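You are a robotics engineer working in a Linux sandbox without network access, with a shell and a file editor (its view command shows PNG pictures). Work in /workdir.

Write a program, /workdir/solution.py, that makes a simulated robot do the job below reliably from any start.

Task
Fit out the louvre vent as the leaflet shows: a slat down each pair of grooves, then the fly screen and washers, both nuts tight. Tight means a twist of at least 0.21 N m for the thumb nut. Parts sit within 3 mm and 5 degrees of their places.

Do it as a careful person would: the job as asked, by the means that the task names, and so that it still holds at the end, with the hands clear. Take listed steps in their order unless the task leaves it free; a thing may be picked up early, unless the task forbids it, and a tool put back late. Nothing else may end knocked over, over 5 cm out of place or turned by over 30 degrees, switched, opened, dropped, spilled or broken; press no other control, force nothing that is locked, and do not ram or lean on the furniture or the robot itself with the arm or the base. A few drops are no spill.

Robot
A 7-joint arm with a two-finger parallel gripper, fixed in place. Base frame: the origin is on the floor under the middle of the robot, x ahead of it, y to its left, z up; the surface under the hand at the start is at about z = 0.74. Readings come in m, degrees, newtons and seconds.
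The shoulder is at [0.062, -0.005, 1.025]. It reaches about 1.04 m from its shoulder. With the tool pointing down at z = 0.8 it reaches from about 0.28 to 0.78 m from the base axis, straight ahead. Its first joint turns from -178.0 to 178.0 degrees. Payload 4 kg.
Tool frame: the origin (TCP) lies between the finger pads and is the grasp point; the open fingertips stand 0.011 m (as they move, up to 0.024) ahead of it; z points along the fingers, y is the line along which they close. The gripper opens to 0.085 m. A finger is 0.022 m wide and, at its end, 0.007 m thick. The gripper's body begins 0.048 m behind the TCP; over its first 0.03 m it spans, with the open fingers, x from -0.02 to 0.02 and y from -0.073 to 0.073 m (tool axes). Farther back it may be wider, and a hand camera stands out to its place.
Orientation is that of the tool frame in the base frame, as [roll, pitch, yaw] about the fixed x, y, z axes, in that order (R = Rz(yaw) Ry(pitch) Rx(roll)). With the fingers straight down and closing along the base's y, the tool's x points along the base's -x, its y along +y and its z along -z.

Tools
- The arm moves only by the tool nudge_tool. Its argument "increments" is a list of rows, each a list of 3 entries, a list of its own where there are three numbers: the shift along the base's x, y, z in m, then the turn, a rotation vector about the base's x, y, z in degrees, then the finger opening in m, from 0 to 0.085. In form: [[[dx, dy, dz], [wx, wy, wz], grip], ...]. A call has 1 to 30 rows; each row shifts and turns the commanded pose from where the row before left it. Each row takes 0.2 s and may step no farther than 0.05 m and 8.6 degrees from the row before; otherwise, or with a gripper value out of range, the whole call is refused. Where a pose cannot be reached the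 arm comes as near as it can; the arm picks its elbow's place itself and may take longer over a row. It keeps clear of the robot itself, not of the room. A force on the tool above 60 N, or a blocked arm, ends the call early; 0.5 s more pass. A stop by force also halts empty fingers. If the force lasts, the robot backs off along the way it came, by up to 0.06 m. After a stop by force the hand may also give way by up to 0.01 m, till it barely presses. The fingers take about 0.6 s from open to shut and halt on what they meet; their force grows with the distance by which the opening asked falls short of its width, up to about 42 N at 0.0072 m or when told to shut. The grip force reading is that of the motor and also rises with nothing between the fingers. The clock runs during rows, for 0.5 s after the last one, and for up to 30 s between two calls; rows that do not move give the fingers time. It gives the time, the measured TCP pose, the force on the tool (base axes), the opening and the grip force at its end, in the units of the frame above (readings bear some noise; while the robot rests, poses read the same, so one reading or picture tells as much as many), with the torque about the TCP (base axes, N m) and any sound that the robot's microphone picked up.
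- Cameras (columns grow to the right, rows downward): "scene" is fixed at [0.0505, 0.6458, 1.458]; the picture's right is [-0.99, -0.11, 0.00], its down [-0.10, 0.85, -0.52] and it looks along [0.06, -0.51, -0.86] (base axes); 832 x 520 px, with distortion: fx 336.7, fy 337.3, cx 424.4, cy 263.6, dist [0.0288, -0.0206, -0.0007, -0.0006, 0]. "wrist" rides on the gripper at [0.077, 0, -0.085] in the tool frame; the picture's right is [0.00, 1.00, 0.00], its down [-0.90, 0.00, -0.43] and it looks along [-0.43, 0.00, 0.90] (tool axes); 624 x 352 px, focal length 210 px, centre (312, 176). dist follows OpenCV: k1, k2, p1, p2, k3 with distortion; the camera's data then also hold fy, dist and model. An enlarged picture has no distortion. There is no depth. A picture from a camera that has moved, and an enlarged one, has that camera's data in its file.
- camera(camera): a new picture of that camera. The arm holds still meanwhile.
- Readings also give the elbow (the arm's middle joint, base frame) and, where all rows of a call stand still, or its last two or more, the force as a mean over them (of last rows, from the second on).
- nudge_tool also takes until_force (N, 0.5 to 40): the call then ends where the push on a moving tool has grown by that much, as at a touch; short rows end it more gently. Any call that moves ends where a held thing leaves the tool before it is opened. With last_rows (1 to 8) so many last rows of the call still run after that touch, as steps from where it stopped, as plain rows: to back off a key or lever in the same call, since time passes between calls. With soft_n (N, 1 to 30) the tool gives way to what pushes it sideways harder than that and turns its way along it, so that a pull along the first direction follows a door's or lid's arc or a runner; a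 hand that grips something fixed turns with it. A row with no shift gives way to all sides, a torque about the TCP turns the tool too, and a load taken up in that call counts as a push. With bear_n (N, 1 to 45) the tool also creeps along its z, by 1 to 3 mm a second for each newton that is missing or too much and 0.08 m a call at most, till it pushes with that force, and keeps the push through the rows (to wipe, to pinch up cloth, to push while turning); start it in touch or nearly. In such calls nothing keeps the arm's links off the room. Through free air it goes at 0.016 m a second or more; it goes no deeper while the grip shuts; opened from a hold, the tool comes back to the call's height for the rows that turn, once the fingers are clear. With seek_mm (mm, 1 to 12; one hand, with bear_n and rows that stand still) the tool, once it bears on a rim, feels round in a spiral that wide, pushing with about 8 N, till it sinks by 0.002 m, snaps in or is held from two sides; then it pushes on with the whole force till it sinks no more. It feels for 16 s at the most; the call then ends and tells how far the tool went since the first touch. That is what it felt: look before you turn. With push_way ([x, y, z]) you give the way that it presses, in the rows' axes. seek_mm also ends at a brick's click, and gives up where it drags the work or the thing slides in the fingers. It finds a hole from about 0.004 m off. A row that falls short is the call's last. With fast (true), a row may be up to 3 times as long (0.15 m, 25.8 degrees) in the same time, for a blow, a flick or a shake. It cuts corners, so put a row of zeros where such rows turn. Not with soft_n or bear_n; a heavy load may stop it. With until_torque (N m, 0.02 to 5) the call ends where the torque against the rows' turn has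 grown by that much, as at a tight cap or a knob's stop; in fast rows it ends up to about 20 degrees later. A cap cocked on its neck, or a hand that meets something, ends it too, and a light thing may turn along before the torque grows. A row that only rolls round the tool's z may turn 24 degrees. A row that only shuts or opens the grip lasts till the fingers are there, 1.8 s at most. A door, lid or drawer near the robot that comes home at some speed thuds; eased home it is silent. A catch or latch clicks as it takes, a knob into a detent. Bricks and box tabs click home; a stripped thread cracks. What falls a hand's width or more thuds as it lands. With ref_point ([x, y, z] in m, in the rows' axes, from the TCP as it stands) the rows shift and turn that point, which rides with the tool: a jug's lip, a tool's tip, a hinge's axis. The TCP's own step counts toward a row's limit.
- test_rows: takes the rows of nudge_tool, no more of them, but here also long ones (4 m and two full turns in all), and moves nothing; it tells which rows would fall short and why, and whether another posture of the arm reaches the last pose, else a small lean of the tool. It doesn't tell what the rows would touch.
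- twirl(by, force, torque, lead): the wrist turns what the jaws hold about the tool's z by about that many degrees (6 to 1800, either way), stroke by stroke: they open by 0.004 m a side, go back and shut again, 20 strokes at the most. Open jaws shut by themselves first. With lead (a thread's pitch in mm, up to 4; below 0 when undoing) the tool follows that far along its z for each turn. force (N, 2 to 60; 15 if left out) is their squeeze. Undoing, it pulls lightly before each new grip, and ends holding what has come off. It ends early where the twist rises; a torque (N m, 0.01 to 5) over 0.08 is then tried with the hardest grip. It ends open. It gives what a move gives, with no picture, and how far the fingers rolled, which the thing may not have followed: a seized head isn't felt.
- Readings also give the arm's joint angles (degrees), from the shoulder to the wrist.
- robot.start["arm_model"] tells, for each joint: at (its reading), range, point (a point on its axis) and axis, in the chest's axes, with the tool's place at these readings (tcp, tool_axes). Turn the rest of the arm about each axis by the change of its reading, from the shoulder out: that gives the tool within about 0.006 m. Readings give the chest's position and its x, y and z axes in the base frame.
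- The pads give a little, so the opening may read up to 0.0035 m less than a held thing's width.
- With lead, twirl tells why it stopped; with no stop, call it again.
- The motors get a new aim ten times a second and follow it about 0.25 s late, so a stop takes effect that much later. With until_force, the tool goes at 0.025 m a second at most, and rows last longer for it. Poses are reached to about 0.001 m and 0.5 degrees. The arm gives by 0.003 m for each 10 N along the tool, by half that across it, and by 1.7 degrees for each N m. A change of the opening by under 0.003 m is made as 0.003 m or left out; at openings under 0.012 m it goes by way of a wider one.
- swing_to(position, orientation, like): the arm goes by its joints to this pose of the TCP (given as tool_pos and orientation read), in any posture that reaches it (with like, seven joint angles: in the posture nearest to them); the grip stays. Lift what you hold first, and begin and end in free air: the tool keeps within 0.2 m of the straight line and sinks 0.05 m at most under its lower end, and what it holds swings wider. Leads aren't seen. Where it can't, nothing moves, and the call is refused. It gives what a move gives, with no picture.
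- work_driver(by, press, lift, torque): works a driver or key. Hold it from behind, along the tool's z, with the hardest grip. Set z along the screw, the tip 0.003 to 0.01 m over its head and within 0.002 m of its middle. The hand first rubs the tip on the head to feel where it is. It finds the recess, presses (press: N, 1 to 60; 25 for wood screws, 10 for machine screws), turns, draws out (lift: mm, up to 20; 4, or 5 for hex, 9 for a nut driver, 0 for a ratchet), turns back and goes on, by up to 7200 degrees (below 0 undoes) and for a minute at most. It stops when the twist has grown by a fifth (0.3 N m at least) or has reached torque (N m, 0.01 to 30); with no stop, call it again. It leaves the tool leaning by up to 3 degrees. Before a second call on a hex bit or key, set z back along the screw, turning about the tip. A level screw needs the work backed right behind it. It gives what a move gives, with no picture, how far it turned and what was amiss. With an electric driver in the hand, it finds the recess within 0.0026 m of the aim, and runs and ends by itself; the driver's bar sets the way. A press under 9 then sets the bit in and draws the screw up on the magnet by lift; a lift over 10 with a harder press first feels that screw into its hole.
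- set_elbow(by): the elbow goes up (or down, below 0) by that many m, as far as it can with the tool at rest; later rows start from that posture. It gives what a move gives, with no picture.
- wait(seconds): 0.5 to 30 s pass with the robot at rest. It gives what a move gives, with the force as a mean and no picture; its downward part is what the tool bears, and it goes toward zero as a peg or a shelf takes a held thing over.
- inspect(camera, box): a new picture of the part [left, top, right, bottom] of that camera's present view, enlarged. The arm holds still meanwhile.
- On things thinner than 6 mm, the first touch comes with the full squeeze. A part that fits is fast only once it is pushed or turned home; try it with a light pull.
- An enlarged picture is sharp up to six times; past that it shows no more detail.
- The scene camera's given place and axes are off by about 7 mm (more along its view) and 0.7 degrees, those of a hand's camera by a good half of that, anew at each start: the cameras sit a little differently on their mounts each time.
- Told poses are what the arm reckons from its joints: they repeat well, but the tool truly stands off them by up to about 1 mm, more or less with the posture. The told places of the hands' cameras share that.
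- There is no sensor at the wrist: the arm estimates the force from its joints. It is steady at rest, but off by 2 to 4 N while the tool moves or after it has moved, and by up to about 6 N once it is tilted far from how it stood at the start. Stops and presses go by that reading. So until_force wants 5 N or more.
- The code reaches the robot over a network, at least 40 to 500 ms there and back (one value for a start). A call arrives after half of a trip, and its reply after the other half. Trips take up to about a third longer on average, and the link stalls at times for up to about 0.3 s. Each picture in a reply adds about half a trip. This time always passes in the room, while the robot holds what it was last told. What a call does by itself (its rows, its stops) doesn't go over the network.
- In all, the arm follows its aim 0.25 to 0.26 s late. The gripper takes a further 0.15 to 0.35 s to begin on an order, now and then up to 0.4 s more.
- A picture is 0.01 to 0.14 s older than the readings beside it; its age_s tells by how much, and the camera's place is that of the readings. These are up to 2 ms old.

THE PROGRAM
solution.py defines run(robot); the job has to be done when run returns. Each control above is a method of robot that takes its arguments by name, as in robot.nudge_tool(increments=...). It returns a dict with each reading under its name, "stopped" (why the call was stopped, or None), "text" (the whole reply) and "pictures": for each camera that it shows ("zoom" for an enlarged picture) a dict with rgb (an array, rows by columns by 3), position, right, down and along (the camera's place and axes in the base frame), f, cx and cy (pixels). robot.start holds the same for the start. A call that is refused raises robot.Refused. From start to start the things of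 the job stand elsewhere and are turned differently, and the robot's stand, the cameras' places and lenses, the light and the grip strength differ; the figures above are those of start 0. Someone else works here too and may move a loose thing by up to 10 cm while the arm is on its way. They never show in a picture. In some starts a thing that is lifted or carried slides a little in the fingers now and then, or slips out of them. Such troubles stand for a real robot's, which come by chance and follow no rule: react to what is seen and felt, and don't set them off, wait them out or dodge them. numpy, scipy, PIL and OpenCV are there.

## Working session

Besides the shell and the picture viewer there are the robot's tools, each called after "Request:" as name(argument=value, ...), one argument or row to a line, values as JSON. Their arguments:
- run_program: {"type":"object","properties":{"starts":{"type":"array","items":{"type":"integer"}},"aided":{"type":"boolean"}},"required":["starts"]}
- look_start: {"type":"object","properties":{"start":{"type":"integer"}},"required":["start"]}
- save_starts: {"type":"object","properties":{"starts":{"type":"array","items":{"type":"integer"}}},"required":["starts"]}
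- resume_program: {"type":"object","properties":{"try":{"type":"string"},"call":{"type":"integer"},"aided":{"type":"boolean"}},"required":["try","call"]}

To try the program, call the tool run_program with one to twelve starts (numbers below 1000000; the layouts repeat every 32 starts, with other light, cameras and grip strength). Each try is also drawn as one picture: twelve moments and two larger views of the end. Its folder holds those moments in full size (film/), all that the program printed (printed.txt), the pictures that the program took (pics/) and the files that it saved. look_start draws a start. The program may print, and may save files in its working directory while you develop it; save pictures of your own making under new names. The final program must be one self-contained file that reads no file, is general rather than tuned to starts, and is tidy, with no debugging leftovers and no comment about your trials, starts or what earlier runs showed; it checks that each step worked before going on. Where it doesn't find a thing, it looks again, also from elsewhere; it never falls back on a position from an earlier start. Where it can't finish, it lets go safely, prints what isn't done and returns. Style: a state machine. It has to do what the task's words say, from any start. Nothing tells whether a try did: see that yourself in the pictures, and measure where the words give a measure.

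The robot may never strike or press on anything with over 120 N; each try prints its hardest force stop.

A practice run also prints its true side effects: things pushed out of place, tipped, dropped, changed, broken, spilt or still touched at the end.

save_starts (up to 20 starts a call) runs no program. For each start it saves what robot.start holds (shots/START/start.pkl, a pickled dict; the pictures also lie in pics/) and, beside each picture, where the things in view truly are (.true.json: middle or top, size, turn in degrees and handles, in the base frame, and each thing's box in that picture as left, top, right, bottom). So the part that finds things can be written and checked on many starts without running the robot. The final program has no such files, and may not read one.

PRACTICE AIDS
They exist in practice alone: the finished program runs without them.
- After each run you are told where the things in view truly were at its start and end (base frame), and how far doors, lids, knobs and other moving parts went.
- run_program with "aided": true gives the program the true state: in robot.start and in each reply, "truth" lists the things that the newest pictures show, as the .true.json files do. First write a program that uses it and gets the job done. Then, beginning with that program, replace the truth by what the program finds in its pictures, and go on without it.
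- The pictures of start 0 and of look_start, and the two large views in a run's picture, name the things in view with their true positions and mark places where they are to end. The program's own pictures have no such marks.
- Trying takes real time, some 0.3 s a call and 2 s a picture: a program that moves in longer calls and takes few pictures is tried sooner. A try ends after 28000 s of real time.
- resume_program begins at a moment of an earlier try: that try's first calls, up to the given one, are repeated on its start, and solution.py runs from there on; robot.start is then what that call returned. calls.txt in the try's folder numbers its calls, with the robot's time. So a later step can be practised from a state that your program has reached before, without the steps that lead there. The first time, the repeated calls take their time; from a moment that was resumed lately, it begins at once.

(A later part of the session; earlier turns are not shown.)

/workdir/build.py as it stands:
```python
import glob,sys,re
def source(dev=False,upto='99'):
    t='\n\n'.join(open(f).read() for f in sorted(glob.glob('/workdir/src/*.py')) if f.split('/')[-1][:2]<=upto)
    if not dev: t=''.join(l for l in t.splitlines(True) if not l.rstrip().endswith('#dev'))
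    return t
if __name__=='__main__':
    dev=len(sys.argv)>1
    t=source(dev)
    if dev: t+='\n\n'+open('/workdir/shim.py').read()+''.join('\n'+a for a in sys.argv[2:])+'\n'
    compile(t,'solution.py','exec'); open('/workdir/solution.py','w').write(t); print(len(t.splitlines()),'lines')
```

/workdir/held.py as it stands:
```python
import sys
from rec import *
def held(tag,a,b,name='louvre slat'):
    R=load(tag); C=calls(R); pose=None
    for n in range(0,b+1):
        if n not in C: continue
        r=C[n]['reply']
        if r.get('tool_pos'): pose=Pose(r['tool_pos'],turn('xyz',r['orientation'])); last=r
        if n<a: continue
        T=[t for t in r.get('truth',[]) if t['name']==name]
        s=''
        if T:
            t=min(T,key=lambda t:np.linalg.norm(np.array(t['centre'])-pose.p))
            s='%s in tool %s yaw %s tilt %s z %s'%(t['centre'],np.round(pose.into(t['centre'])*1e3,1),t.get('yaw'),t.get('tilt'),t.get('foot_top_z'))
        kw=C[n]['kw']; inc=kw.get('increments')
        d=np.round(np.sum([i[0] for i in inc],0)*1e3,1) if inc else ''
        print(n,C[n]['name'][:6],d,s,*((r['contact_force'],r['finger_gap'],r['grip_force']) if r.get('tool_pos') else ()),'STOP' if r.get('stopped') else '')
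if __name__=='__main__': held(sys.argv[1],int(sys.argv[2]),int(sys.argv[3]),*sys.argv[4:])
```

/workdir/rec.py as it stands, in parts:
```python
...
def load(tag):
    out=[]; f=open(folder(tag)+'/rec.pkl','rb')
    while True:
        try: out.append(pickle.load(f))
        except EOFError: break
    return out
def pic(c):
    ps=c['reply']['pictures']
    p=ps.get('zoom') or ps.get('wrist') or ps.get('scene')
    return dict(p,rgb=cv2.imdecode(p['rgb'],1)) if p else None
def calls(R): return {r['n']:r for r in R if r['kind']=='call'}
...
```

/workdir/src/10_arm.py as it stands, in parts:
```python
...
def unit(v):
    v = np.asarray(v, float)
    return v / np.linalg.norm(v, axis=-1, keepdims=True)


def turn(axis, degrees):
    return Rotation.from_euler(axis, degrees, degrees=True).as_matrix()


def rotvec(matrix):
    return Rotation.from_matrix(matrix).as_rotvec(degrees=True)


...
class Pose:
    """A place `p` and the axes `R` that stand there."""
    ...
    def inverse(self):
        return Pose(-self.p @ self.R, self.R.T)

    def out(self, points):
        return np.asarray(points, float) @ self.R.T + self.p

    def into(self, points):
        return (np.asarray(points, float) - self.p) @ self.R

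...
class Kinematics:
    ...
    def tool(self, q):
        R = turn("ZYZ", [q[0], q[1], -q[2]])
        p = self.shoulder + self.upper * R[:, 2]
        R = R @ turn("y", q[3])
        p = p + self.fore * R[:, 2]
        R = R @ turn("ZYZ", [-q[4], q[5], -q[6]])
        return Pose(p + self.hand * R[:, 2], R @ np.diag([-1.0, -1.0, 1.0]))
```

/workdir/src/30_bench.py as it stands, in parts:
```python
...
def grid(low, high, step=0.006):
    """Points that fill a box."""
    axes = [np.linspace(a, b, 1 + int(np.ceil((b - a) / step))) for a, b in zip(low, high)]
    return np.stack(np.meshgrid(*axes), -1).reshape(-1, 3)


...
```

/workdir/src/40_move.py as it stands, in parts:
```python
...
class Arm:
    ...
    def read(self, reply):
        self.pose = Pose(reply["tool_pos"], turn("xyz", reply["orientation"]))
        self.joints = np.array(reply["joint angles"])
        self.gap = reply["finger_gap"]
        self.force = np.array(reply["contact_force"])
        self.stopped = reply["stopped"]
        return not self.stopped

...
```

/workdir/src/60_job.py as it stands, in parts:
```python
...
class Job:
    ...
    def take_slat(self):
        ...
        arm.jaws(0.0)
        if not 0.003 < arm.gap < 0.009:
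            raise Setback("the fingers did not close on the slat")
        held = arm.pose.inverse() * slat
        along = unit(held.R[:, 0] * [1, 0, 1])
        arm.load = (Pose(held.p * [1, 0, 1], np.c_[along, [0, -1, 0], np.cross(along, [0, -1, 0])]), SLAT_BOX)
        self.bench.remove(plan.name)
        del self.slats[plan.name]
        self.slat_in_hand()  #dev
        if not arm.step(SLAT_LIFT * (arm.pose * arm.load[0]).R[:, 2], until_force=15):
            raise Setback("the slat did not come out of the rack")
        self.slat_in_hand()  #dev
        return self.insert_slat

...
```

```bash
cd /workdir && python held.py 010 196 219 | cut -c1-200; python held.py 010 264 275; python - <<'E'
import sys,pickle,glob; sys.path.insert(0,'/workdir')
from rec import *
np.set_printoptions(precision=4,suppress=True)
for s in (0,1,2,10,20):
    st=pickle.load(open(f'shots/{s}/start.pkl','rb')); p=st['pictures']['wrist']; m=st['arm_model']
    cam=Pose(p['position'],np.transpose([p['right'],p['down'],p['along']])); tool=Pose(st['tool_pos'],np.array(st['chest axes']).T@np.array(m['tool_axes']).T)
    c=tool.inverse()*cam; print(s,c.p,c.R.ravel(),p['f'],p['position'],p['right'])
E
```

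```text
196 nudge_ [ -0.    0.4 -35. ] [0.426, 0.151, 0.828] in tool [-13.6  -0.7  35.3] yaw 90.0 tilt 35 z [0.804, 0.852] [1.8, -0.9, -1.3] 0.0061 40.6 
197 camera  [0.425, 0.151, 0.828] in tool [-13.4   0.1  34.7] yaw 90.0 tilt 35 z [0.804, 0.852] 
198 inspec  [0.425, 0.151, 0.828] in tool [-13.4   0.1  34.7] yaw 90.0 tilt 35 z [0.804, 0.852] 
199 inspec  [0.425, 0.151, 0.828] in tool [-13.4   0.1  34.7] yaw 90.0 tilt 35 z [0.804, 0.852] 
200 nudge_ [ 2.4  0.1 -2.8] [0.428, 0.151, 0.826] in tool [-13.7  -0.3  35.4] yaw 90.0 tilt 35 z [0.801, 0.851] [-1.5, -1.3, 1.3] 0.0061 40.9 
201 nudge_ [ 1.9  0.4 -3.7] [0.431, 0.153, 0.824] in tool [-13.7  -0.6  35.3] yaw 90.0 tilt 35 z [0.798, 0.849] [0.2, -2.9, 4.7] 0.0061 40.8 
202 nudge_ [-0.5 -0.9 -0.8] [0.431, 0.153, 0.823] in tool [-13.8  -0.   35.4] yaw 90.0 tilt 35 z [0.797, 0.849] [2.5, -1.0, 5.2] 0.0065 40.2 
203 nudge_ [-0.7 -0.9 -0.5] [0.431, 0.152, 0.823] in tool [-13.4  -0.6  35.7] yaw 90.0 tilt 35 z [0.797, 0.849] [3.4, -0.7, 5.9] 0.0065 40.6 
204 nudge_ [-0.4 -0.7 -0.4] [0.431, 0.152, 0.822] in tool [-13.9  -0.4  35.4] yaw 90.0 tilt 35 z [0.795, 0.849] [3.7, 0.9, 7.0] 0.0065 41.4 
205 nudge_ [-0.5 -0.3  0.2] [0.43, 0.152, 0.823] in tool [-14.   -0.5  34.7] yaw 89.0 tilt 35 z [0.796, 0.849] [3.7, -0.8, 5.2] 0.0065 41.2 
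206 nudge_ [-0.2 -0.3 -0.1] [0.43, 0.151, 0.823] in tool [-13.5  -0.3  34.9] yaw 90.0 tilt 35 z [0.796, 0.849] [5.4, 0.6, 4.6] 0.0065 41.5 
207 nudge_ [-0.2  0.  -0.1] [0.43, 0.151, 0.823] in tool [-13.9  -0.8  35.1] yaw 90.0 tilt 35 z [0.796, 0.849] [4.4, 0.4, 5.4] 0.0065 41.1 
208 nudge_ [ 6.4  0.4 -9.2] [0.431, 0.151, 0.821] in tool [-14.   -0.3  33.7] yaw 92.0 tilt 36 z [0.79, 0.851] [1.2, 0.9, 0.5] 0.0061 40.8 STOP
209 nudge_ [-3.7 -0.1  5. ] [0.427, 0.15, 0.826] in tool [-14.2  -0.7  33.9] yaw 92.0 tilt 35 z [0.797, 0.855] [1.0, -0.2, -4.1] 0.0061 40.9 
210 nudge_ [ 2.4  0.6 -2.5] [0.43, 0.151, 0.823] in tool [-14.2  -0.5  34.3] yaw 92.0 tilt 35 z [0.793, 0.853] [1.0, -1.2, -2.0] 0.0061 41.0 
211 nudge_ [-0.4 -0.1  0.1] [0.429, 0.151, 0.823] in tool [-14.4  -0.6  34.2] yaw 92.0 tilt 35 z [0.793, 0.853] [0.6, 0.5, -1.6] 0.0061 41.2 
212 nudge_ [ 0.3 -0.   0.1] [0.429, 0.151, 0.823] in tool [-14.4  -0.6  34.1] yaw 92.0 tilt 35 z [0.793, 0.853] [0.3, 0.0, -1.8] 0.0061 41.4 
213 nudge_ [ 0.2 -0.   0.1] [0.43, 0.151, 0.824] in tool [-14.3  -0.4  33.6] yaw 92.0 tilt 36 z [0.794, 0.853] [1.1, -1.7, -0.2] 0.0061 40.9 
214 nudge_ [-0.5  0.  -0.2] [0.429, 0.151, 0.823] in tool [-14.4   0.2  34.1] yaw 92.0 tilt 36 z [0.793, 0.853] [0.8, -1.2, -2.0] 0.0061 40.6 
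215 nudge_ [ 0.   0.  -0.1] [0.429, 0.151, 0.823] in tool [-14.3  -0.1  33.9] yaw 92.0 tilt 35 z [0.793, 0.853] [1.5, -1.0, -1.6] 0.0061 40.8 
216 nudge_ [ 6.2 -0.  -8.9] [0.437, 0.152, 0.816] in tool [-14.5  -0.8  34.2] yaw 92.0 tilt 36 z [0.783, 0.848] [1.9, -0.3, 2.1] 0.0061 40.7 
217 nudge_ [ 16.4  -0.4 -26.2] [0.444, 0.152, 0.807] in tool [-15.7  -0.3  31.7] yaw 97.0 tilt 38 z [0.764, 0.85] [0.0, -1.9, -1.2] 0.0061 40.7 STOP
218 nudge_ [0. 0. 0.] [0.453, 0.153, 0.797] in tool [-21.   -1.6  44.1] yaw 99.0 tilt 42 z [0.747, 0.848] [-0.2, -1.9, -1.2] 0.013 0.0 
219 nudge_ [-19.3   2.5  23.6] [0.455, 0.153, 0.797] in tool [-30.2  -6.6  74.1] yaw 98.0 tilt 41 z [0.746, 0.848] [1.5, 0.3, -1.1] 0.013 0.1 
264 nudge_ [ 2.1  0.2 -3.6] [0.462, 0.151, 0.825] in tool [-12.5   0.2  35.7] yaw 90.0 tilt 35 z [0.801, 0.849] [2.5, -0.9, -0.5] 0.0061 41.4 
265 nudge_ [ 1.1 -0.4 -2.9] [0.463, 0.151, 0.823] in tool [-12.9  -0.8  35.4] yaw 90.0 tilt 35 z [0.799, 0.846] [3.7, -2.2, -1.9] 0.0061 41.3 
266 nudge_ [ 0.6 -0.  -0.1] [0.463, 0.151, 0.822] in tool [-13.3  -0.3  36. ] yaw 90.0 tilt 35 z [0.798, 0.847] [3.1, -2.7, -2.4] 0.0061 40.4 
267 nudge_ [ 0.5  0.  -0.1] [0.464, 0.151, 0.821] in tool [-13.2   0.   35.5] yaw 90.0 tilt 35 z [0.797, 0.845] [2.4, -0.7, -1.9] 0.0061 40.9 
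268 nudge_ [-0.4  0.1  0.7] [0.464, 0.151, 0.822] in tool [-12.8   0.2  35.6] yaw 90.0 tilt 35 z [0.798, 0.846] [2.3, 1.3, -2.8] 0.0061 41.0 
269 nudge_ [-0.5 -0.2  0.1] [0.463, 0.151, 0.823] in tool [-13.3  -0.3  35.2] yaw 90.0 tilt 35 z [0.799, 0.847] [1.5, -0.3, -1.7] 0.0061 40.7 
270 nudge_ [ 0.3  0.2 -0.2] [0.463, 0.151, 0.822] in tool [-13.4   0.3  35.4] yaw 90.0 tilt 35 z [0.799, 0.846] [1.5, 0.4, -0.8] 0.0061 40.6 
271 nudge_ [0.1 0.2 0.1] [0.463, 0.151, 0.822] in tool [-13.4   0.2  35.4] yaw 90.0 tilt 35 z [0.799, 0.846] [1.3, 0.4, -1.2] 0.0061 41.1 
272 nudge_ [ 6.5  0.3 -8.9] [0.47, 0.151, 0.814] in tool [-12.4  -0.1  35.3] yaw 90.0 tilt 35 z [0.789, 0.838] [3.3, -1.2, 0.4] 0.0061 41.0 
273 nudge_ [ 16.7  -0.4 -25. ] [0.472, 0.151, 0.812] in tool [-13.1  -0.6  35.4] yaw 90.0 tilt 35 z [0.787, 0.836] [2.6, -3.1, 0.1] 0.0061 40.5 STOP
274 nudge_ [0. 0. 0.] [0.46, 0.153, 0.796] in tool [-17.7  19.1  42. ] yaw 95.0 tilt 40 z [0.746, 0.845] [1.8, -2.8, 0.4] 0.013 0.1 
275 nudge_ [-12.3   0.3  14.6] [0.457, 0.153, 0.797] in tool [-21.1  18.1  55.7] yaw 96.0 tilt 40 z [0.747, 0.846] [3.0, 0.2, -1.9] 0.013 0.0 
0 [ 0.0775  0.0003 -0.0847] [ 0.0009 -0.9029 -0.4296  1.      0.0012 -0.0004  0.0009 -0.4296  0.9029] 210.4 [0.3893 0.278  1.1056] [-0.0021  1.     -0.0009]
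1 [ 0.0769  0.001  -0.0846] [ 0.0015 -0.9026 -0.4306  1.      0.002  -0.0008  0.0016 -0.4306  0.9026] 210.4 [ 0.3571 -0.2979  1.1525] [-0.0026  1.     -0.0016]
2 [ 0.0776  0.0008 -0.0847] [ 0.0001 -0.9029 -0.4299  1.     -0.0001  0.0004 -0.0004 -0.4299  0.9029] 210.4 [ 0.4306 -0.1915  1.1319] [0.0001 1.     0.0006]
10 [ 0.0765 -0.0011 -0.0844] [-0.0007 -0.9027 -0.4303  1.     -0.0002 -0.001   0.0009 -0.4303  0.9027] 210.4 [ 0.3612 -0.1413  1.1439] [ 0.001   1.     -0.0006]
20 [ 0.0761  0.0004 -0.0846] [-0.0008 -0.9023 -0.431   1.      0.0002 -0.0022  0.002  -0.431   0.9023] 210.4 [0.2281 0.3448 1.1584] [ 0.0004  1.     -0.001 ]
```

```bash
cd /workdir && python - <<'E'
import sys,pickle,glob; sys.path.insert(0,'/workdir')
from rec import *
import collections
np.set_printoptions(precision=2,suppress=True,linewidth=200)
R=load('010'); C=calls(R); print(collections.Counter((c['name'],tuple(c['reply']['pictures'])) for c in C.values()))
o=[]
for n in sorted(C):
    r=C[n]['reply']
    if r.get('tool_pos'): pose=Pose(r['tool_pos'],turn('xyz',r['orientation'])); nm=C[n]['name']
    p=r['pictures'].get('wrist')
    if p:
        cam=Pose(p['position'],Rotation.from_matrix(np.transpose([p['right'],p['down'],p['along']])).as_matrix()); c=pose.inverse()*cam
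        if n==0: c0=c
        o.append((n,nm[:5],(c.p-c0.p)*1e3,rotvec(c.R@c0.R.T)))
for x in o[:14]+o[30:44]: print(*x)
print(C[40]['reply'].keys(), C[40]['reply']['text'], {k:v for k,v in C[40]['reply']['pictures']['wrist'].items() if k!='rgb'})
print(C[39]['reply']['text'])
E
python rec.py 010 343 344 345 351 353 354 355 331 329
```

```text
Counter({('nudge_tool', ()): 199, ('swing_to', ()): 72, ('inspect', ('zoom',)): 72, ('camera', ('wrist',)): 62, ('wait', ()): 7, ('start', ('scene', 'wrist')): 1})
0 start [0. 0. 0.] [0. 0. 0.]
3 swing [ 0.18 -0.99 -0.02] [ 0.02 -0.08 -0.1 ]
7 swing [-1.38 -0.39 -0.23] [-0.02 -0.04 -0.08]
10 swing [-0.56 -1.29 -0.04] [-0.08 -0.03 -0.05]
13 swing [-0.26 -0.77  0.42] [ 0.04 -0.14 -0.01]
16 swing [-1.11 -1.11 -0.18] [ 0.   -0.06 -0.11]
18 swing [-1.35 -1.25 -0.19] [-0.2  -0.   -0.15]
20 swing [-1.01 -0.87 -0.15] [-0.07 -0.09 -0.15]
22 swing [-0.85 -0.43 -0.75] [ 0.01 -0.04 -0.02]
25 swing [-0.97  0.17  0.06] [-0.07 -0.06 -0.06]
27 swing [-1.02 -0.05 -0.12] [-0.11 -0.09 -0.02]
31 swing [-0.74 -0.65 -0.21] [-0.01 -0.12 -0.06]
35 nudge [-0.23 -1.    0.5 ] [ 0.02 -0.1  -0.03]
40 nudge [-0.19 -0.81  0.19] [ 0.02 -0.13  0.02]
144 nudge [-0.88 -0.3  -0.35] [-0.1   0.01 -0.1 ]
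148 nudge [-1.07 -0.34 -0.39] [-0.08 -0.05 -0.1 ]
164 nudge [-1.09  0.61 -0.3 ] [-0.01  0.09 -0.07]
172 nudge [-0.51 -0.79  0.13] [-0.02 -0.1   0.02]
177 nudge [-0.51 -1.09  0.27] [ 0.02 -0.07 -0.03]
181 wait [-0.52 -1.06  0.26] [ 0.   -0.06 -0.03]
185 nudge [-0.24 -1.09 -0.17] [-0.03 -0.05 -0.01]
193 swing [-0.77  0.01 -0.36] [-0.04 -0.04 -0.1 ]
197 nudge [-0.63 -0.21 -0.92] [-0.09  0.07 -0.1 ]
221 nudge [-1.01  0.44 -0.19] [-0.06  0.02 -0.01]
229 nudge [-0.37 -1.21  0.26] [ 0.05 -0.09 -0.07]
239 nudge [-0.2  -0.94  0.11] [-0.01 -0.1   0.02]
243 wait [-0.28 -1.03  0.3 ] [-0.01 -0.1  -0.06]
247 nudge [-0.82 -0.74  0.63] [ 0.01 -0.1   0.02]
dict_keys(['stopped', 'text', 'taken', 'truth', 'pictures']) taken {'position': array([0.31, 0.46, 0.93]), 'right': array([ 1.  , -0.05,  0.  ]), 'down': array([-0.05, -1.  , -0.08]), 'along': array([ 0.01,  0.08, -1.  ]), 'f': 210.4, 'cx': 312.0, 'cy': 176.0, 'age_s': 0.051}
time_s: 83.8
tool_pos: [0.311, 0.4335, 0.8132]
orientation: [179.8, -29.9, 87.3]
contact_force: [0.4, 0.4, 1.4]
moment: [-0.34, -0.02, 0.18]
finger_gap: 0.0227
grip_force: 0.0
joint angles: [43.7, 35.5, -7.1, 120.7, -90.3, 13.8, 125.9]
elbow: [0.2399, 0.1651, 1.3681]
joints allow a turn about the tool's z of: [360.0, -50.0]
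chest position: [0.0002, 0.0, 1.0249]
chest axes: [[1.0, 0.0, 0.0], [0.0, 1.0, 0.0], [0.0, 0.0, 1.0]]Traceback (most recent call last):
  File "/workdir/rec.py", line 40, in <module>
    ims=[overlay(R,n,'-raw' not in opts,'-all' not in opts) for n in ns]
         ~~~~~~~^^^^^^^^^^^^^^^^^^^^^^^^^^^^^^^^^^^^^^^^^^^
  File "/workdir/rec.py", line 26, in overlay
    c=calls(R)[n]; p=pic(c); im=p['rgb'].copy()
                                ~^^^^^^^
TypeError: 'NoneType' object is not subscriptable
```

View /workdir/v1.png

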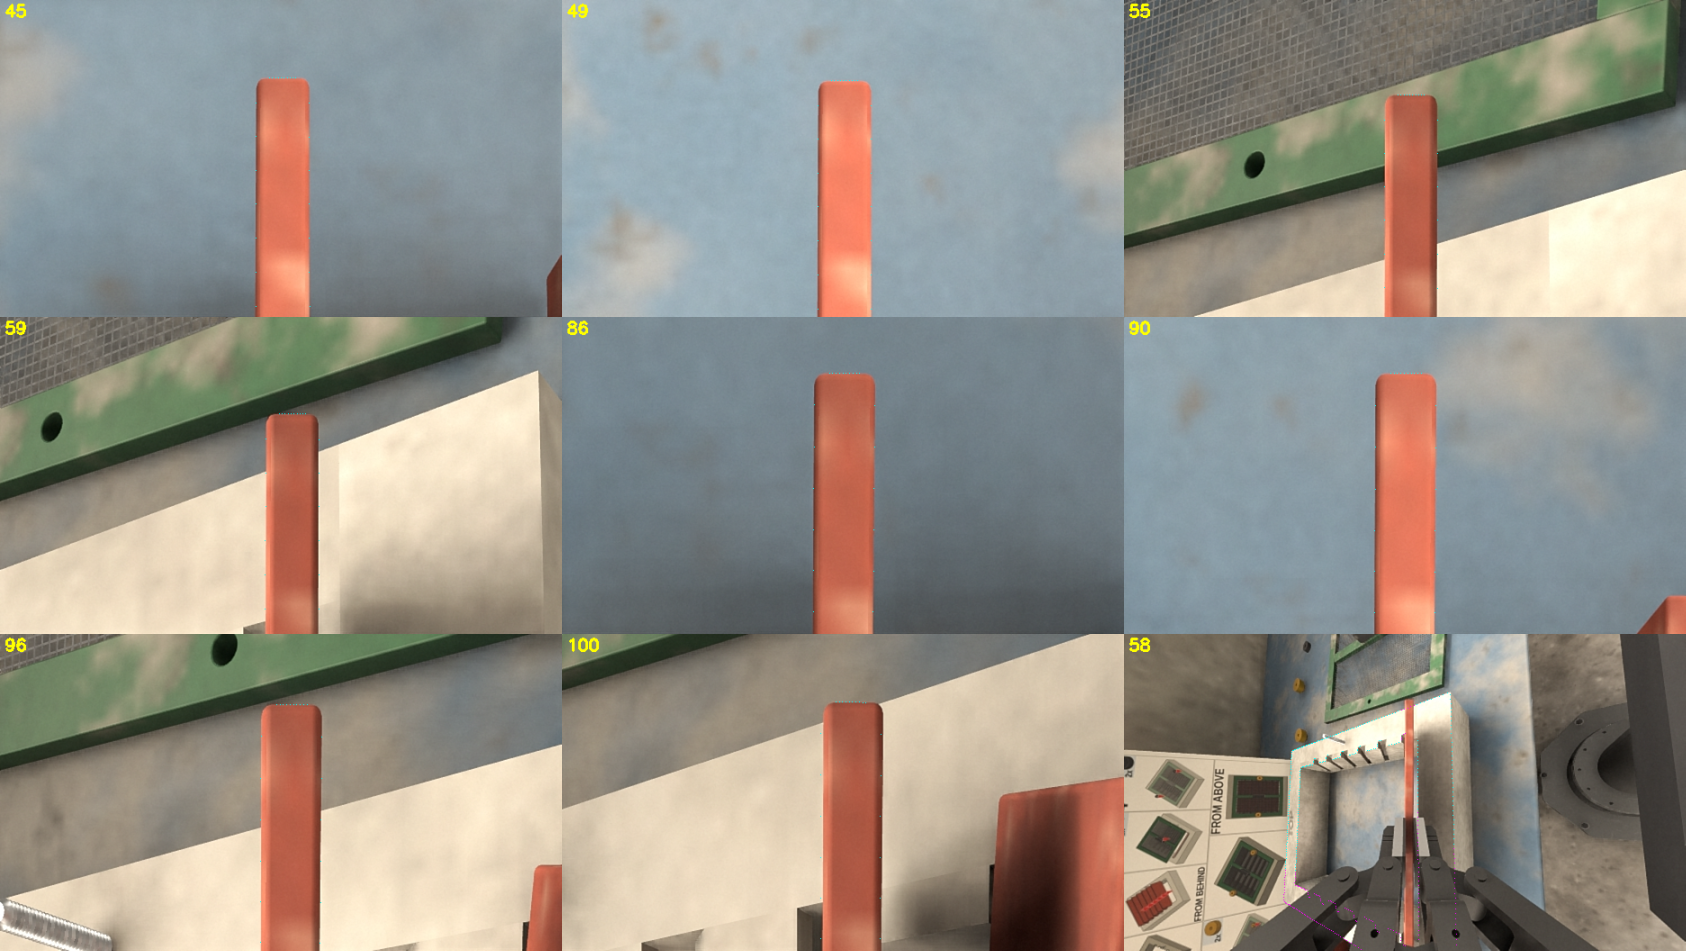

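```bash
cd /workdir && cat > t9.py <<'E'
import sys,pickle,glob
from rec import *
np.set_printoptions(precision=2,suppress=True,linewidth=200)
R=load('010'); C=calls(R)
o=[]
for n in sorted(C):
    r=C[n]['reply']
    if r.get('tool_pos'): pose=Pose(r['tool_pos'],turn('xyz',r['orientation'])); nm=C[n]['name']; q=r['joint angles']; last=r
    p=r['pictures'].get('wrist')
    if p:
        cam=Pose(p['position'],Rotation.from_matrix(np.transpose([p['right'],p['down'],p['along']])).as_matrix())
        o.append((n,nm,pose,cam,np.array(q)))
# constant in tool + constant in world
A=np.vstack([np.c_[p.R,np.eye(3)] for _,_,p,c,_ in o]); b=np.concatenate([c.p-p.p for _,_,p,c,_ in o])*1e3
x=np.linalg.lstsq(A,b,rcond=None)[0]; res=(b-A@x).reshape(-1,3); print(x,res.std(0))
x0=np.linalg.lstsq(A[:,:3],b,rcond=None)[0]; print(x0,(b-A[:,:3]@x0).reshape(-1,3).std(0))
for (n,nm,p,c,q),r in list(zip(o,res))[:40]: print(n,nm[:5],p.p,r,rotvec(c.R@(p.R@o[0][2].R.T@o[0][3].R).T))
E
python t9.py
```

```text
[ 76.83  -0.05 -84.66  -0.55   0.39  -0.01] [0.2  0.26 0.27]
[ 76.77  -0.25 -84.74] [0.26 0.28 0.27]
0 start [0.47 0.28 1.02] [-0.12 -0.01  0.05] [0. 0. 0.]
3 swing [0.48 0.01 1.12] [-0.18  0.31  0.23] [-0.08 -0.01  0.11]
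7 swing [0.47 0.15 1.12] [-0.2  -0.4   0.13] [-0.04  0.04  0.08]
10 swing [0.45 0.14 0.99] [-0.23  0.08  0.08] [-0.06 -0.05  0.06]
13 swing [0.47 0.06 0.97] [ 0.08  0.05 -0.19] [-0.14  0.01  0.02]
16 swing [0.42 0.26 0.98] [-0.3  -0.3   0.14] [-0.06  0.02  0.11]
18 swing [0.46 0.15 0.99] [-0.36  0.19  0.34] [-0.17 -0.06  0.18]
20 swing [ 0.39 -0.    0.98] [0.26 0.14 0.13] [-0.08  0.1   0.13]
22 swing [0.44 0.15 0.99] [ 0.44 -0.3   0.81] [0.03 0.03 0.02]
25 swing [0.41 0.21 0.97] [-0.07 -0.43 -0.1 ] [0.01 0.11 0.04]
27 swing [0.38 0.27 0.93] [ 0.08 -0.25 -0.11] [ 0.02  0.13 -0.06]
31 swing [0.34 0.36 1.04] [ 0.27 -0.32  0.24] [-0.11  0.05  0.06]
35 nudge [0.32 0.51 0.86] [-0.03  0.25 -0.17] [-0.1   0.01  0.04]
40 nudge [0.31 0.43 0.81] [0.15 0.12 0.12] [-0.13  0.03 -0.01]
44 wait [0.31 0.43 0.81] [ 0.4  -0.1   0.25] [-0.07  0.02  0.06]
48 nudge [0.31 0.43 0.88] [ 0.44 -0.1  -0.05] [-0.06  0.03 -0.03]
54 swing [0.3  0.15 0.89] [0.18 0.04 0.18] [ 0.07  0.08 -0.1 ]
58 nudge [0.3  0.15 0.86] [ 0.09 -0.2  -0.53] [0.03 0.04 0.01]
70 nudge [0.3  0.15 0.88] [ 0.33 -0.11  0.2 ] [ 0.01  0.07 -0.01]
76 nudge [0.36 0.49 0.86] [0.22 0.07 0.23] [-0.1  -0.05  0.01]
81 nudge [0.36 0.43 0.81] [-0.07  0.19  0.02] [-0.09  0.04  0.02]
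85 wait [0.36 0.43 0.81] [-0.01  0.19  0.12] [-0.09 -0.02 -0.03]
89 nudge [0.36 0.43 0.88] [ 0.13 -0.01  0.02] [-0.08  0.01  0.05]
95 swing [0.34 0.15 0.89] [ 0.14 -0.17  0.13] [-0.02  0.06 -0.04]
99 nudge [0.34 0.15 0.86] [-0.1  -0.26  0.32] [-0.01  0.12  0.01]
115 nudge [0.34 0.15 0.88] [-0.19  0.34 -0.05] [-0.03  0.1   0.01]
121 nudge [0.41 0.49 0.86] [-0.03 -0.06 -0.23] [-0.06  0.01  0.05]
127 nudge [0.4  0.43 0.81] [ 0.23 -0.11  0.28] [-0.08  0.01  0.04]
131 wait [0.4  0.43 0.81] [ 0.08 -0.    0.17] [-0.09 -0.06  0.04]
135 nudge [0.4  0.43 0.88] [ 0.23 -0.31 -0.42] [-0.06  0.01  0.02]
144 nudge [0.37 0.17 0.91] [ 0.25 -0.13  0.21] [-0.07  0.12  0.05]
148 nudge [0.37 0.17 0.91] [0.25 0.07 0.21] [-0.02  0.11  0.08]
164 nudge [0.37 0.17 0.93] [-0.48 -0.13 -0.37] [-0.11  0.01  0.  ]
172 nudge [0.45 0.48 0.86] [ 0.16 -0.19 -0.03] [-0.1  -0.01 -0.02]
177 nudge [0.45 0.43 0.81] [-0.14 -0.13 -0.15] [-0.07  0.01  0.03]
181 wait [0.45 0.43 0.81] [-0.11 -0.14 -0.15] [-0.06 -0.01  0.02]
185 nudge [0.45 0.43 0.88] [-0.14 -0.03  0.35] [-0.05 -0.03  0.  ]
193 swing [0.4  0.15 0.89] [ 0.03 -0.16  0.06] [-0.02  0.07  0.09]
197 nudge [0.4  0.15 0.86] [-0.12 -0.11  0.66] [-0.09  0.12  0.02]
221 nudge [0.4  0.15 0.88] [-0.18  0.   -0.38] [-0.01  0.06 -0.02]
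```

```bash
cd /workdir && cat ds.py | head -30; cat > t9.py <<'E'
import ds
from rec import *
np.set_printoptions(precision=2,suppress=True,linewidth=200)
for s in ds.STARTS:
    D=ds.load(s); o=[]
    for d in D['views']:
        if not d['read'].get('tool_pos') or 'right' not in d['pic'] or d['pic']['f']>215: continue
        r=d['read']; p=d['pic']
        o.append((Pose(r['tool_pos'],turn('xyz',r['orientation'])),Pose(p['position'],Rotation.from_matrix(np.transpose([p['right'],p['down'],p['along']])).as_matrix())))
    A=np.vstack([np.c_[p.R,np.eye(3)] for p,c in o]); b=np.concatenate([c.p-p.p for p,c in o])*1e3
    x=np.linalg.lstsq(A,b,rcond=None)[0]; res=(b-A@x).reshape(-1,3)
    nom=turn('y',-25.45)@turn('z',90)
    print(s,len(o),x,res.std(0),np.mean([rotvec(p.R.T@c.R@nom.T) for p,c in o],0),np.mean([rotvec(c.R@nom.T@p.R.T) for p,c in o],0))
E
python t9.py
```

```text
import pickle,cv2,numpy as np
STARTS=[0,1,6,7,8,10,14,17,20,24,26,29]
def load(s):
    D=pickle.load(open(f'/workdir/runs/007_start{s}/data.pkl','rb'))
    for k,v in D.items():
        if k!='truth': v['pic']['rgb']=cv2.imdecode(v['pic']['rgb'],1)
    return D
def sheet(ims,cols,out,sc=1):
    h=max(i.shape[0] for i in ims); w=max(i.shape[1] for i in ims)
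    o=[]
    for i in ims:
        if i.ndim==2: i=np.dstack([i]*3)
        c=np.zeros((h,w,3),np.uint8); c[:i.shape[0],:i.shape[1]]=np.clip(i,0,255); o.append(c)
    while len(o)%cols: o.append(o[0]*0)
    m=np.vstack([np.hstack(o[i:i+cols]) for i in range(0,len(o),cols)])
    if sc!=1: m=cv2.resize(m,None,fx=sc,fy=sc,interpolation=cv2.INTER_AREA if sc<1 else cv2.INTER_CUBIC)
    cv2.imwrite(out,m[...,::-1])Traceback (most recent call last):
  File "/workdir/t9.py", line 6, in <module>
    for d in D['views']:
             ~^^^^^^^^^
KeyError: 'views'
```

```bash
cd /workdir && sed -i "s/for d in D\['views'\]:/for d in [v for k,v in D.items() if k!='truth']:/" t9.py && python t9.py
```

```text
0 19 [ 76.74  -0.1  -84.41  -0.59   0.26   0.27] [0.21 0.21 0.31] [-0.04 -0.07 -0.07] [-0.07  0.08  0.05]
1 21 [ 77.15  -0.03 -85.03  -0.08   0.82  -0.5 ] [0.26 0.35 0.28] [-0.02 -0.05 -0.1 ] [-0.1   0.01  0.09]
6 19 [ 76.83  -0.1  -84.79  -0.6    0.21  -0.15] [0.15 0.18 0.15] [ 0.07 -0.05  0.01] [0.12 0.04 0.01]
7 20 [ 76.85   0.04 -84.43  -0.68   0.78   0.31] [0.21 0.18 0.22] [ 0.06 -0.02 -0.03] [ 0.07 -0.01  0.05]
8 20 [ 76.84  -0.01 -84.49  -0.84   0.27   0.21] [0.19 0.2  0.27] [ 0.01 -0.07  0.03] [ 0.06  0.07 -0.03]
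10 21 [ 76.89   0.   -84.68   0.28  -0.88   0.05] [0.23 0.19 0.19] [-0.03 -0.01  0.01] [-0.03  0.   -0.02]
14 20 [ 76.86   0.06 -84.81   0.64   0.6   -0.14] [0.13 0.14 0.23] [-0.04 -0.06  0.05] [-0.02  0.07 -0.06]
17 19 [ 76.77  -0.1  -84.61  -0.92  -0.16   0.09] [0.21 0.23 0.23] [-0.04 -0.04 -0.01] [-0.03  0.03 -0.01]
20 20 [ 76.66   0.06 -84.43   0.78   0.07   0.26] [0.23 0.21 0.24] [-0.1  -0.01 -0.  ] [-0.13 -0.02 -0.03]
24 19 [ 76.71   0.01 -84.25  -0.45   0.27   0.38] [0.17 0.22 0.14] [0.03 0.   0.  ] [ 0.06 -0.05  0.01]
26 20 [ 76.77  -0.04 -84.48   0.62   0.52   0.17] [0.25 0.26 0.27] [-0.01 -0.04 -0.02] [-0.01  0.04  0.02]
29 19 [ 76.94  -0.03 -84.81   0.12  -0.73  -0.13] [0.17 0.16 0.15] [ 0.06 -0.08 -0.04] [0.07 0.09 0.07]
```

```bash
cd /workdir && python rec.py 010 46 50 56 60 195 310 -raw
```

```text
(no output)
```

View /workdir/v1.png

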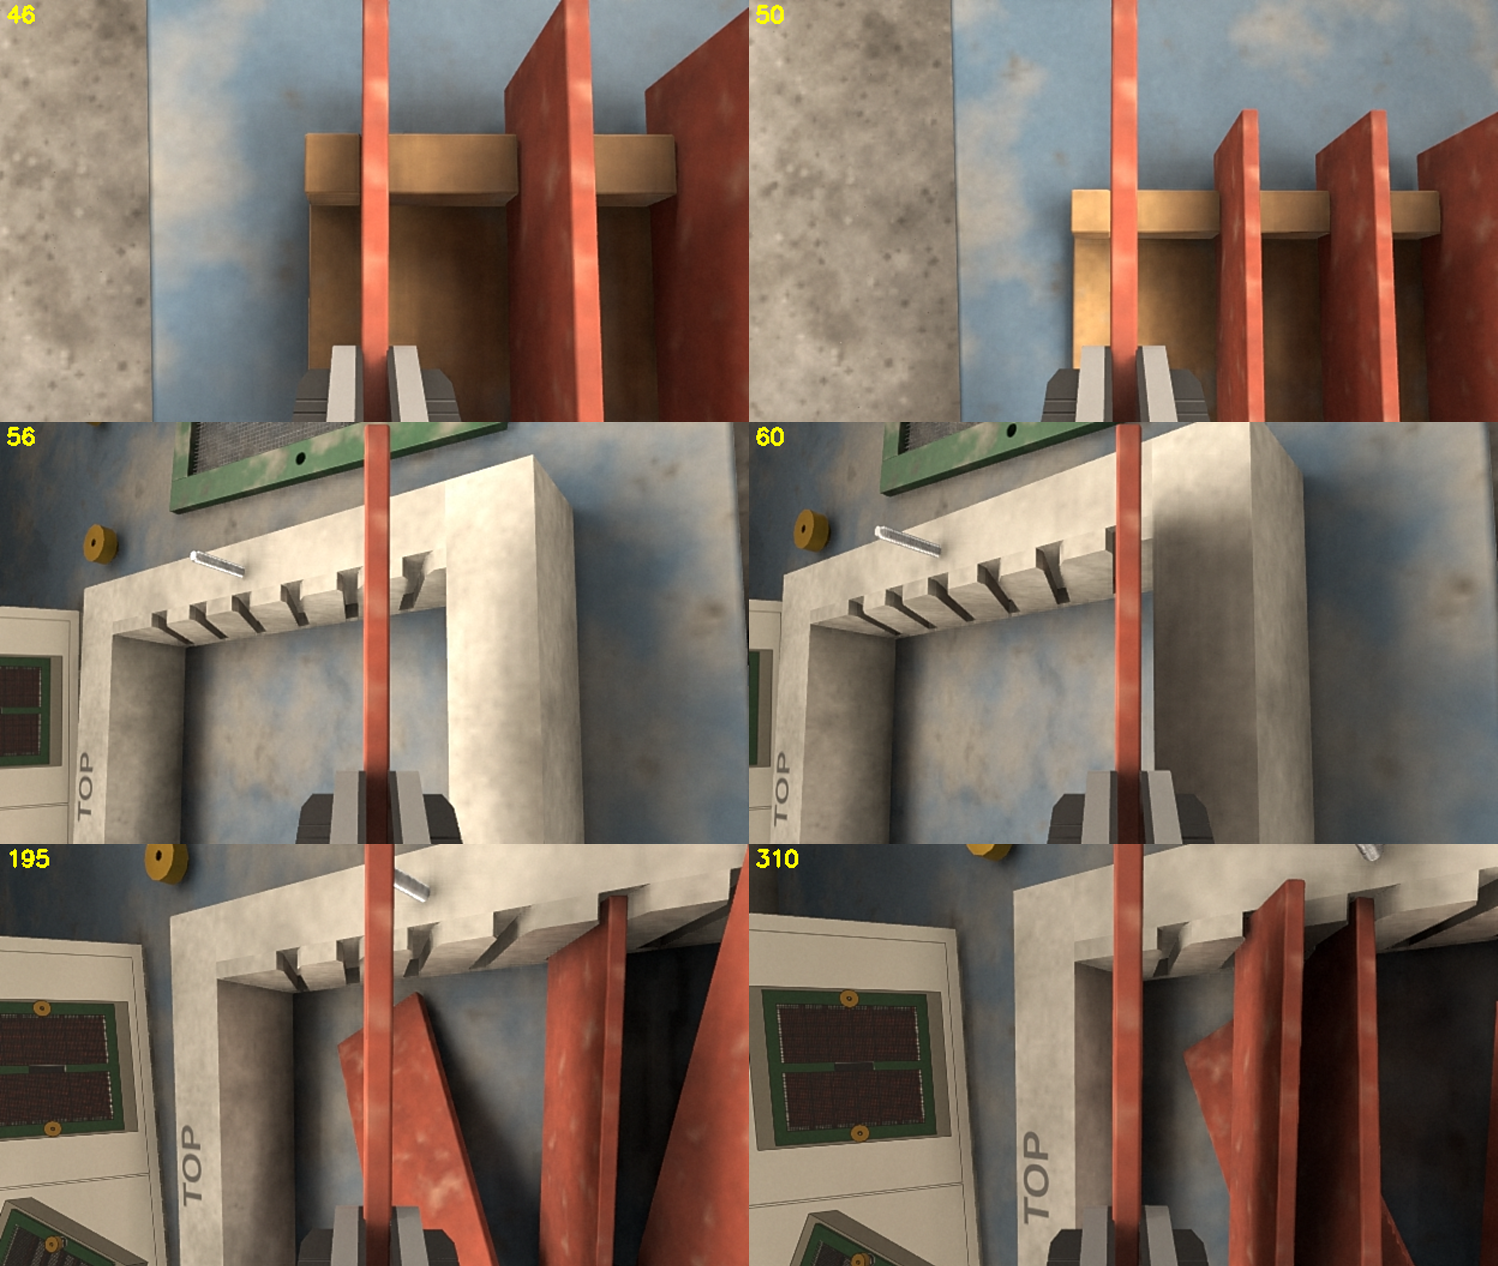

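```bash
cd /workdir && cat > t10.py <<'E'
from rec import *
import matplotlib; matplotlib.use('Agg'); import matplotlib.pyplot as plt
np.set_printoptions(precision=2,suppress=True,linewidth=200)
R=load('010'); C=calls(R)
F=[r for r in R if r['kind']=='fit' and 'slat_in_hand' in r['text']][1::2]
def widths(n,cam,slat,mode):
    p=pic(C[n]); im=p['rgb'].astype(np.float32)
    if mode[1]=='l': im=255*(im/255)**2.2
    xs=np.arange(0.016,0.099,0.001); pts=slat.out(np.c_[xs,0*xs,0*xs-0.0012]); s=cam.into(pts)
    px=p['f']*s[:,:2]/s[:,2:]+[p['cx']-.5,p['cy']-.5]; half=0.003*p['f']/s[:,2]
    ok=(px[:,1]>4)&(px[:,1]<347); out=[]
    im=cv2.blur(im,(1,5))
    for x,(c,r),h,z in zip(xs[ok],px[ok],half[ok],s[ok,2]):
        row=im[int(round(r))]; e=[]
        for sg in(-1,1):
            c0=int(round(c+sg*h)); W=7 if p['f']>1000 else 5
            seg=row[c0-W:c0+W+1]; g=np.linalg.norm(np.diff(seg,axis=0),axis=1); k=np.argmax(g); cc=c0-W+k
            seg=row[cc-3:cc+5]
            if mode[0]=='g':
                d=np.diff(seg,axis=0); g=d@unit(d[3]); g=np.clip(g-0.2*g[3],0,None); e.append(cc+.5+g@np.arange(-3,4)/g.sum())
            else:
                seg=seg[::sg]; fg=unit(seg[:2].mean(0)); bg=seg[-2:].mean(0); w=bg-fg*(fg@bg); w/=w@bg
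                a=(seg@w)[1:-1]; e.append(cc+.5+sg*(3-a.sum()))
        out.append((x*1e3,(z-0.006*p['f']/(e[1]-e[0]))*1e3))
    return np.array(out)
fig,ax=plt.subplots(4,6,figsize=(20,12))
for m,mode in enumerate(['gg','gl','cg','cl']):
  for i,r in enumerate(F):
    for v in r['views']:
        w=widths(v[0],Pose(v[1],v[2]),Pose(*r['pose']),mode); a=ax[m,i//4]; a.plot(w[:,0],w[:,1],'C%d'%(i%4),lw=2 if v is r['views'][0] else 1); a.set_ylim(-14,6); a.grid(True); a.set_title(mode)
plt.tight_layout(); plt.savefig('v1.png',dpi=80)
E
python t10.py
```

```text
Traceback (most recent call last):
  File "/workdir/t10.py", line 2, in <module>
    import matplotlib; matplotlib.use('Agg'); import matplotlib.pyplot as plt
    ^^^^^^^^^^^^^^^^^
ModuleNotFoundError: No module named 'matplotlib'
```

View /workdir/v1.png

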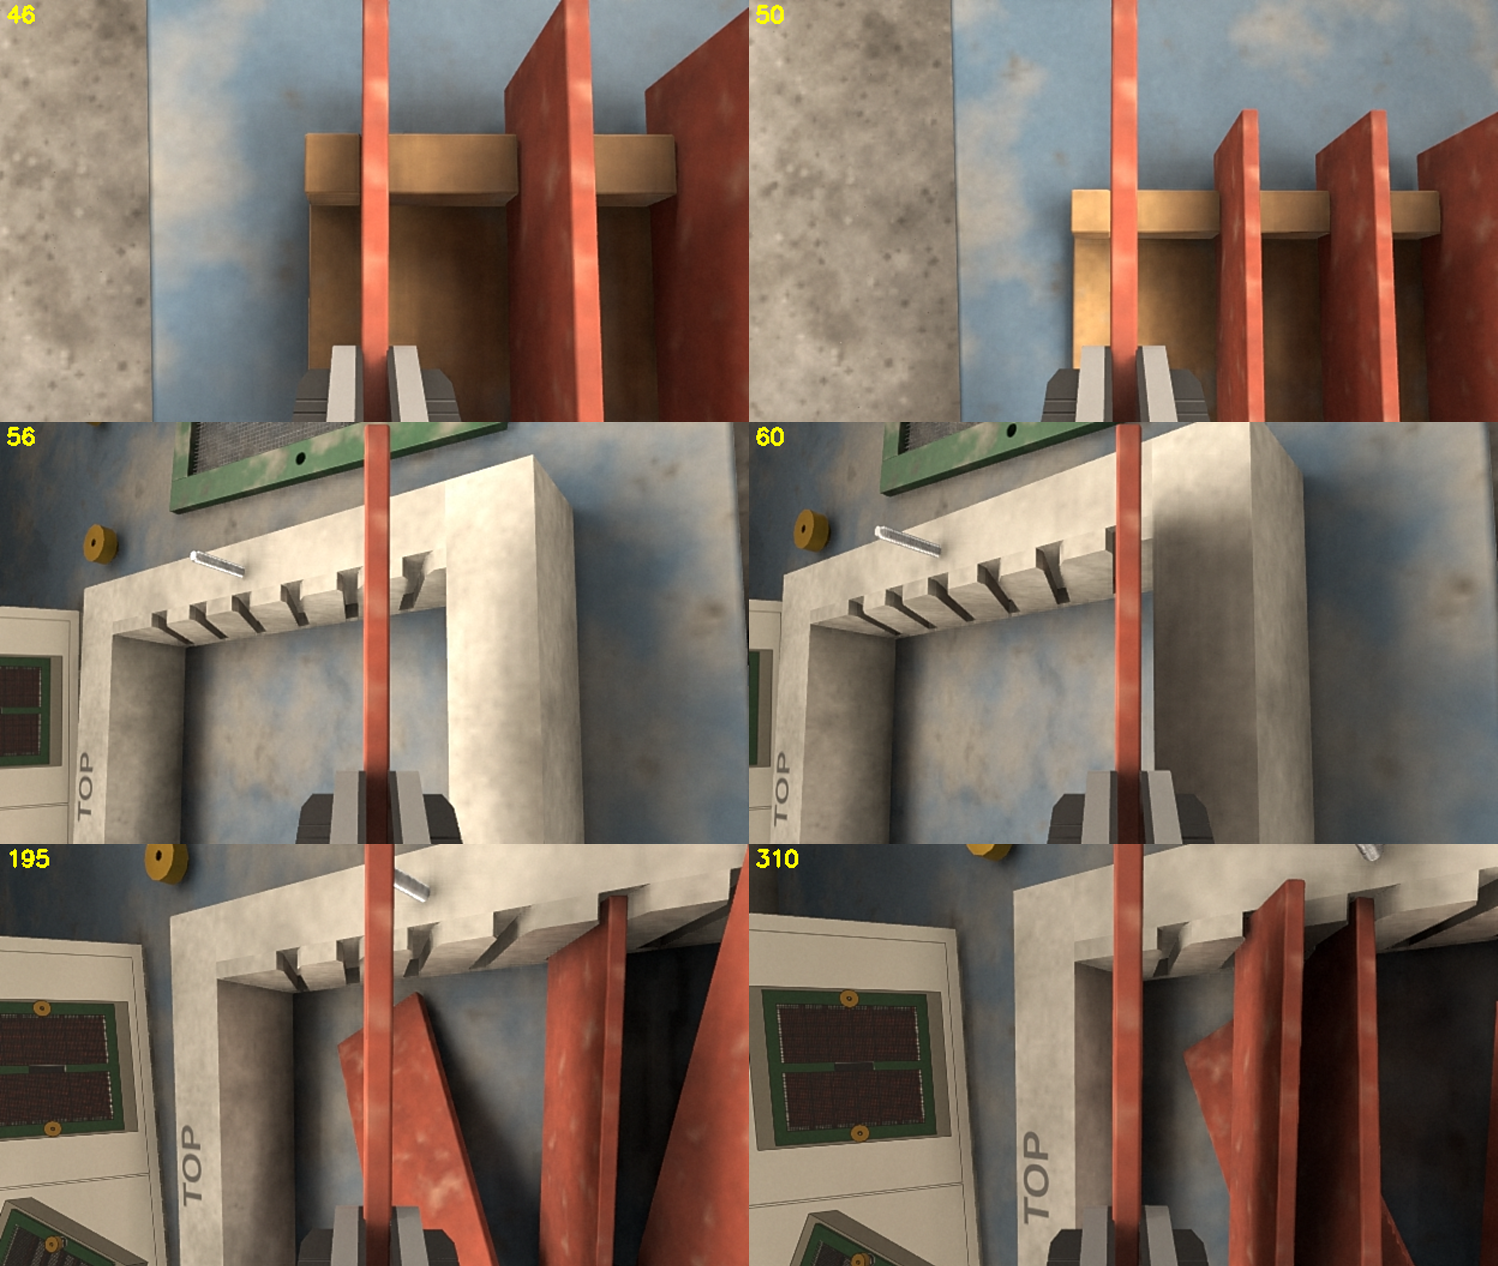

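```bash
cd /workdir && python - <<'E'
s=open('t10.py').read()
s=s.replace("import matplotlib; matplotlib.use('Agg'); import matplotlib.pyplot as plt\n","")
s=s[:s.index('fig,ax')]+'''
for i,r in enumerate(F):
    o=[]
    for mode in ['gg','gl','cg','cl']:
        a,b=[widths(v[0],Pose(v[1],v[2]),Pose(*r['pose']),mode) for v in r['views']]
        o.append(' '.join('%5.1f'%np.median(w) for w in (b[b[:,0]<40,1],b[(b[:,0]>40)&(b[:,0]<65),1],b[b[:,0]>65,1],a[:,1])))
    print(r['n'],*o,sep=' |')
    if i%4==3: print()
'''
open('t10.py','w').write(s)
E
python t10.py 2>&1 | grep -v Warn
```

```text
46 | -5.5  -1.5   1.8   2.0 | -8.5  -5.7 -10.4   1.5 |  7.2  17.5   3.1   2.1 | -4.9  -1.0   2.5   2.2
50 |  2.4  -6.6   1.1   1.8 |  1.6  -8.5 -12.1   1.7 |  3.9   3.6   1.9   1.8 |  2.1   1.8   1.2   2.1
56 |-11.5   0.3  -7.7  -0.5 | -0.3   0.0  -5.3  -0.7 | -6.3  -3.2  -6.1  -0.6 | -5.0  -3.9  -4.9  -1.6
60 |-13.6  -2.9  -5.5  -1.4 | -4.8  -4.3  -3.8  -0.9 | -7.9  -2.5  -4.6  -2.3 | -7.4  -3.2  -4.6  -1.9

87 | -5.2  -2.1  -5.2   1.9 | -8.9  -6.6  -9.1   1.5 |  9.9  11.5   1.8   1.8 |  5.7  -8.7   1.2   2.0
91 | -0.6   1.8   1.5   1.6 | -0.4   1.5 -10.0   1.3 |  2.3   3.3   1.9   1.5 |  1.9   0.4   1.6   1.7
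97 | -0.2   1.6  -3.3  -0.4 |  0.0   1.5  -1.7   0.0 | -2.4  -1.0  -4.1  -1.1 | -1.8  -1.0  -3.2  -0.7
101 |  0.6   2.1   0.4   0.2 |  0.8   2.0  -1.0   0.5 | -1.7  -0.4   0.2  -0.2 | -1.4  -0.3  -3.0  -0.0

133 | -3.6  -1.4  -4.6   2.0 | -7.2  -6.0  -7.7   1.6 |  8.8  11.2   3.4   1.9 |  3.6  -2.8   2.9   2.1
137 |  0.2   1.7   2.4   1.3 | -0.3   0.4  -9.1   0.9 |  2.4   3.4   2.5   1.1 |  1.8   4.1   1.6   1.4
146 |  3.5   2.9   2.3   2.5 |  3.8   4.3   3.2   2.5 |  3.2   2.3  -1.6   2.0 |  2.9   2.7  -0.4   1.0
150 |  3.3   2.6   2.8   2.5 |  3.6   3.6   3.0   2.4 |  1.7   1.0   2.0   2.0 |  1.3   2.0   0.4   1.3

183 | -6.0  -2.1  -5.2   1.6 | -9.7  -7.0  -8.6   1.1 | 11.2  11.7   3.0   1.6 |  4.0  -1.8   1.1   1.7
187 | -0.5   1.5   1.5   1.7 | -1.0  -8.5  -9.7   1.4 |  2.2   4.5   1.9   1.7 |  2.7   1.8   1.8   1.9
195 |  3.1   3.1   1.3   2.1 |  3.2   2.8   1.7   2.4 |  3.8  -7.2   0.0   1.6 |  8.5  -2.0   0.6   1.6
199 |  3.8   2.8   2.5   2.6 |  4.0  -5.0   1.8   2.9 | 15.3  10.8   3.1   2.1 |  6.8   8.1  -1.5   2.2

245 | -4.6  -3.0  -4.7   1.8 | -8.4  -6.8  -8.0   0.4 | 10.8   9.8   2.1   1.5 |  8.7  -5.9   1.6   1.9
249 | -0.4  -0.1   0.0   1.0 | -1.5  -1.8 -11.9   0.8 |  1.8   2.8   0.8   0.8 |  1.5   1.4   0.2   1.1
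259 |  4.4   3.6   1.8   3.2 |  3.5 -11.3   3.2   3.3 |  5.7  12.9   0.2   2.5 |-14.2 -40.9   1.1   2.7
263 |  4.7   5.9   3.6   4.2 |  5.7   5.0   2.7   4.3 |  9.4   4.3   2.9   3.6 | 10.1   1.3   0.5   3.5

299 | -3.5  -0.8  -4.0   2.5 | -7.8  -4.6  -8.4   2.5 |  9.1  11.1   1.8   2.2 |  6.0   2.1   1.4   2.5
303 |  2.4   1.6   1.7   2.1 |  2.8  -7.5  -9.7   2.2 |  3.0   4.3   2.4   1.7 |  3.3   1.9   1.9   1.9
310 | -1.0   0.1  -1.3   2.8 | -6.9  -7.0   0.1   3.0 | 12.2  14.9   1.2   2.4 |  2.2 -12.5   0.8   2.5
314 |  4.9  -6.9   1.9   2.6 |-10.5 -10.4   0.7   2.9 | 11.5   9.4  -0.0   2.0 |  7.0 -33.9   0.0   2.3
```

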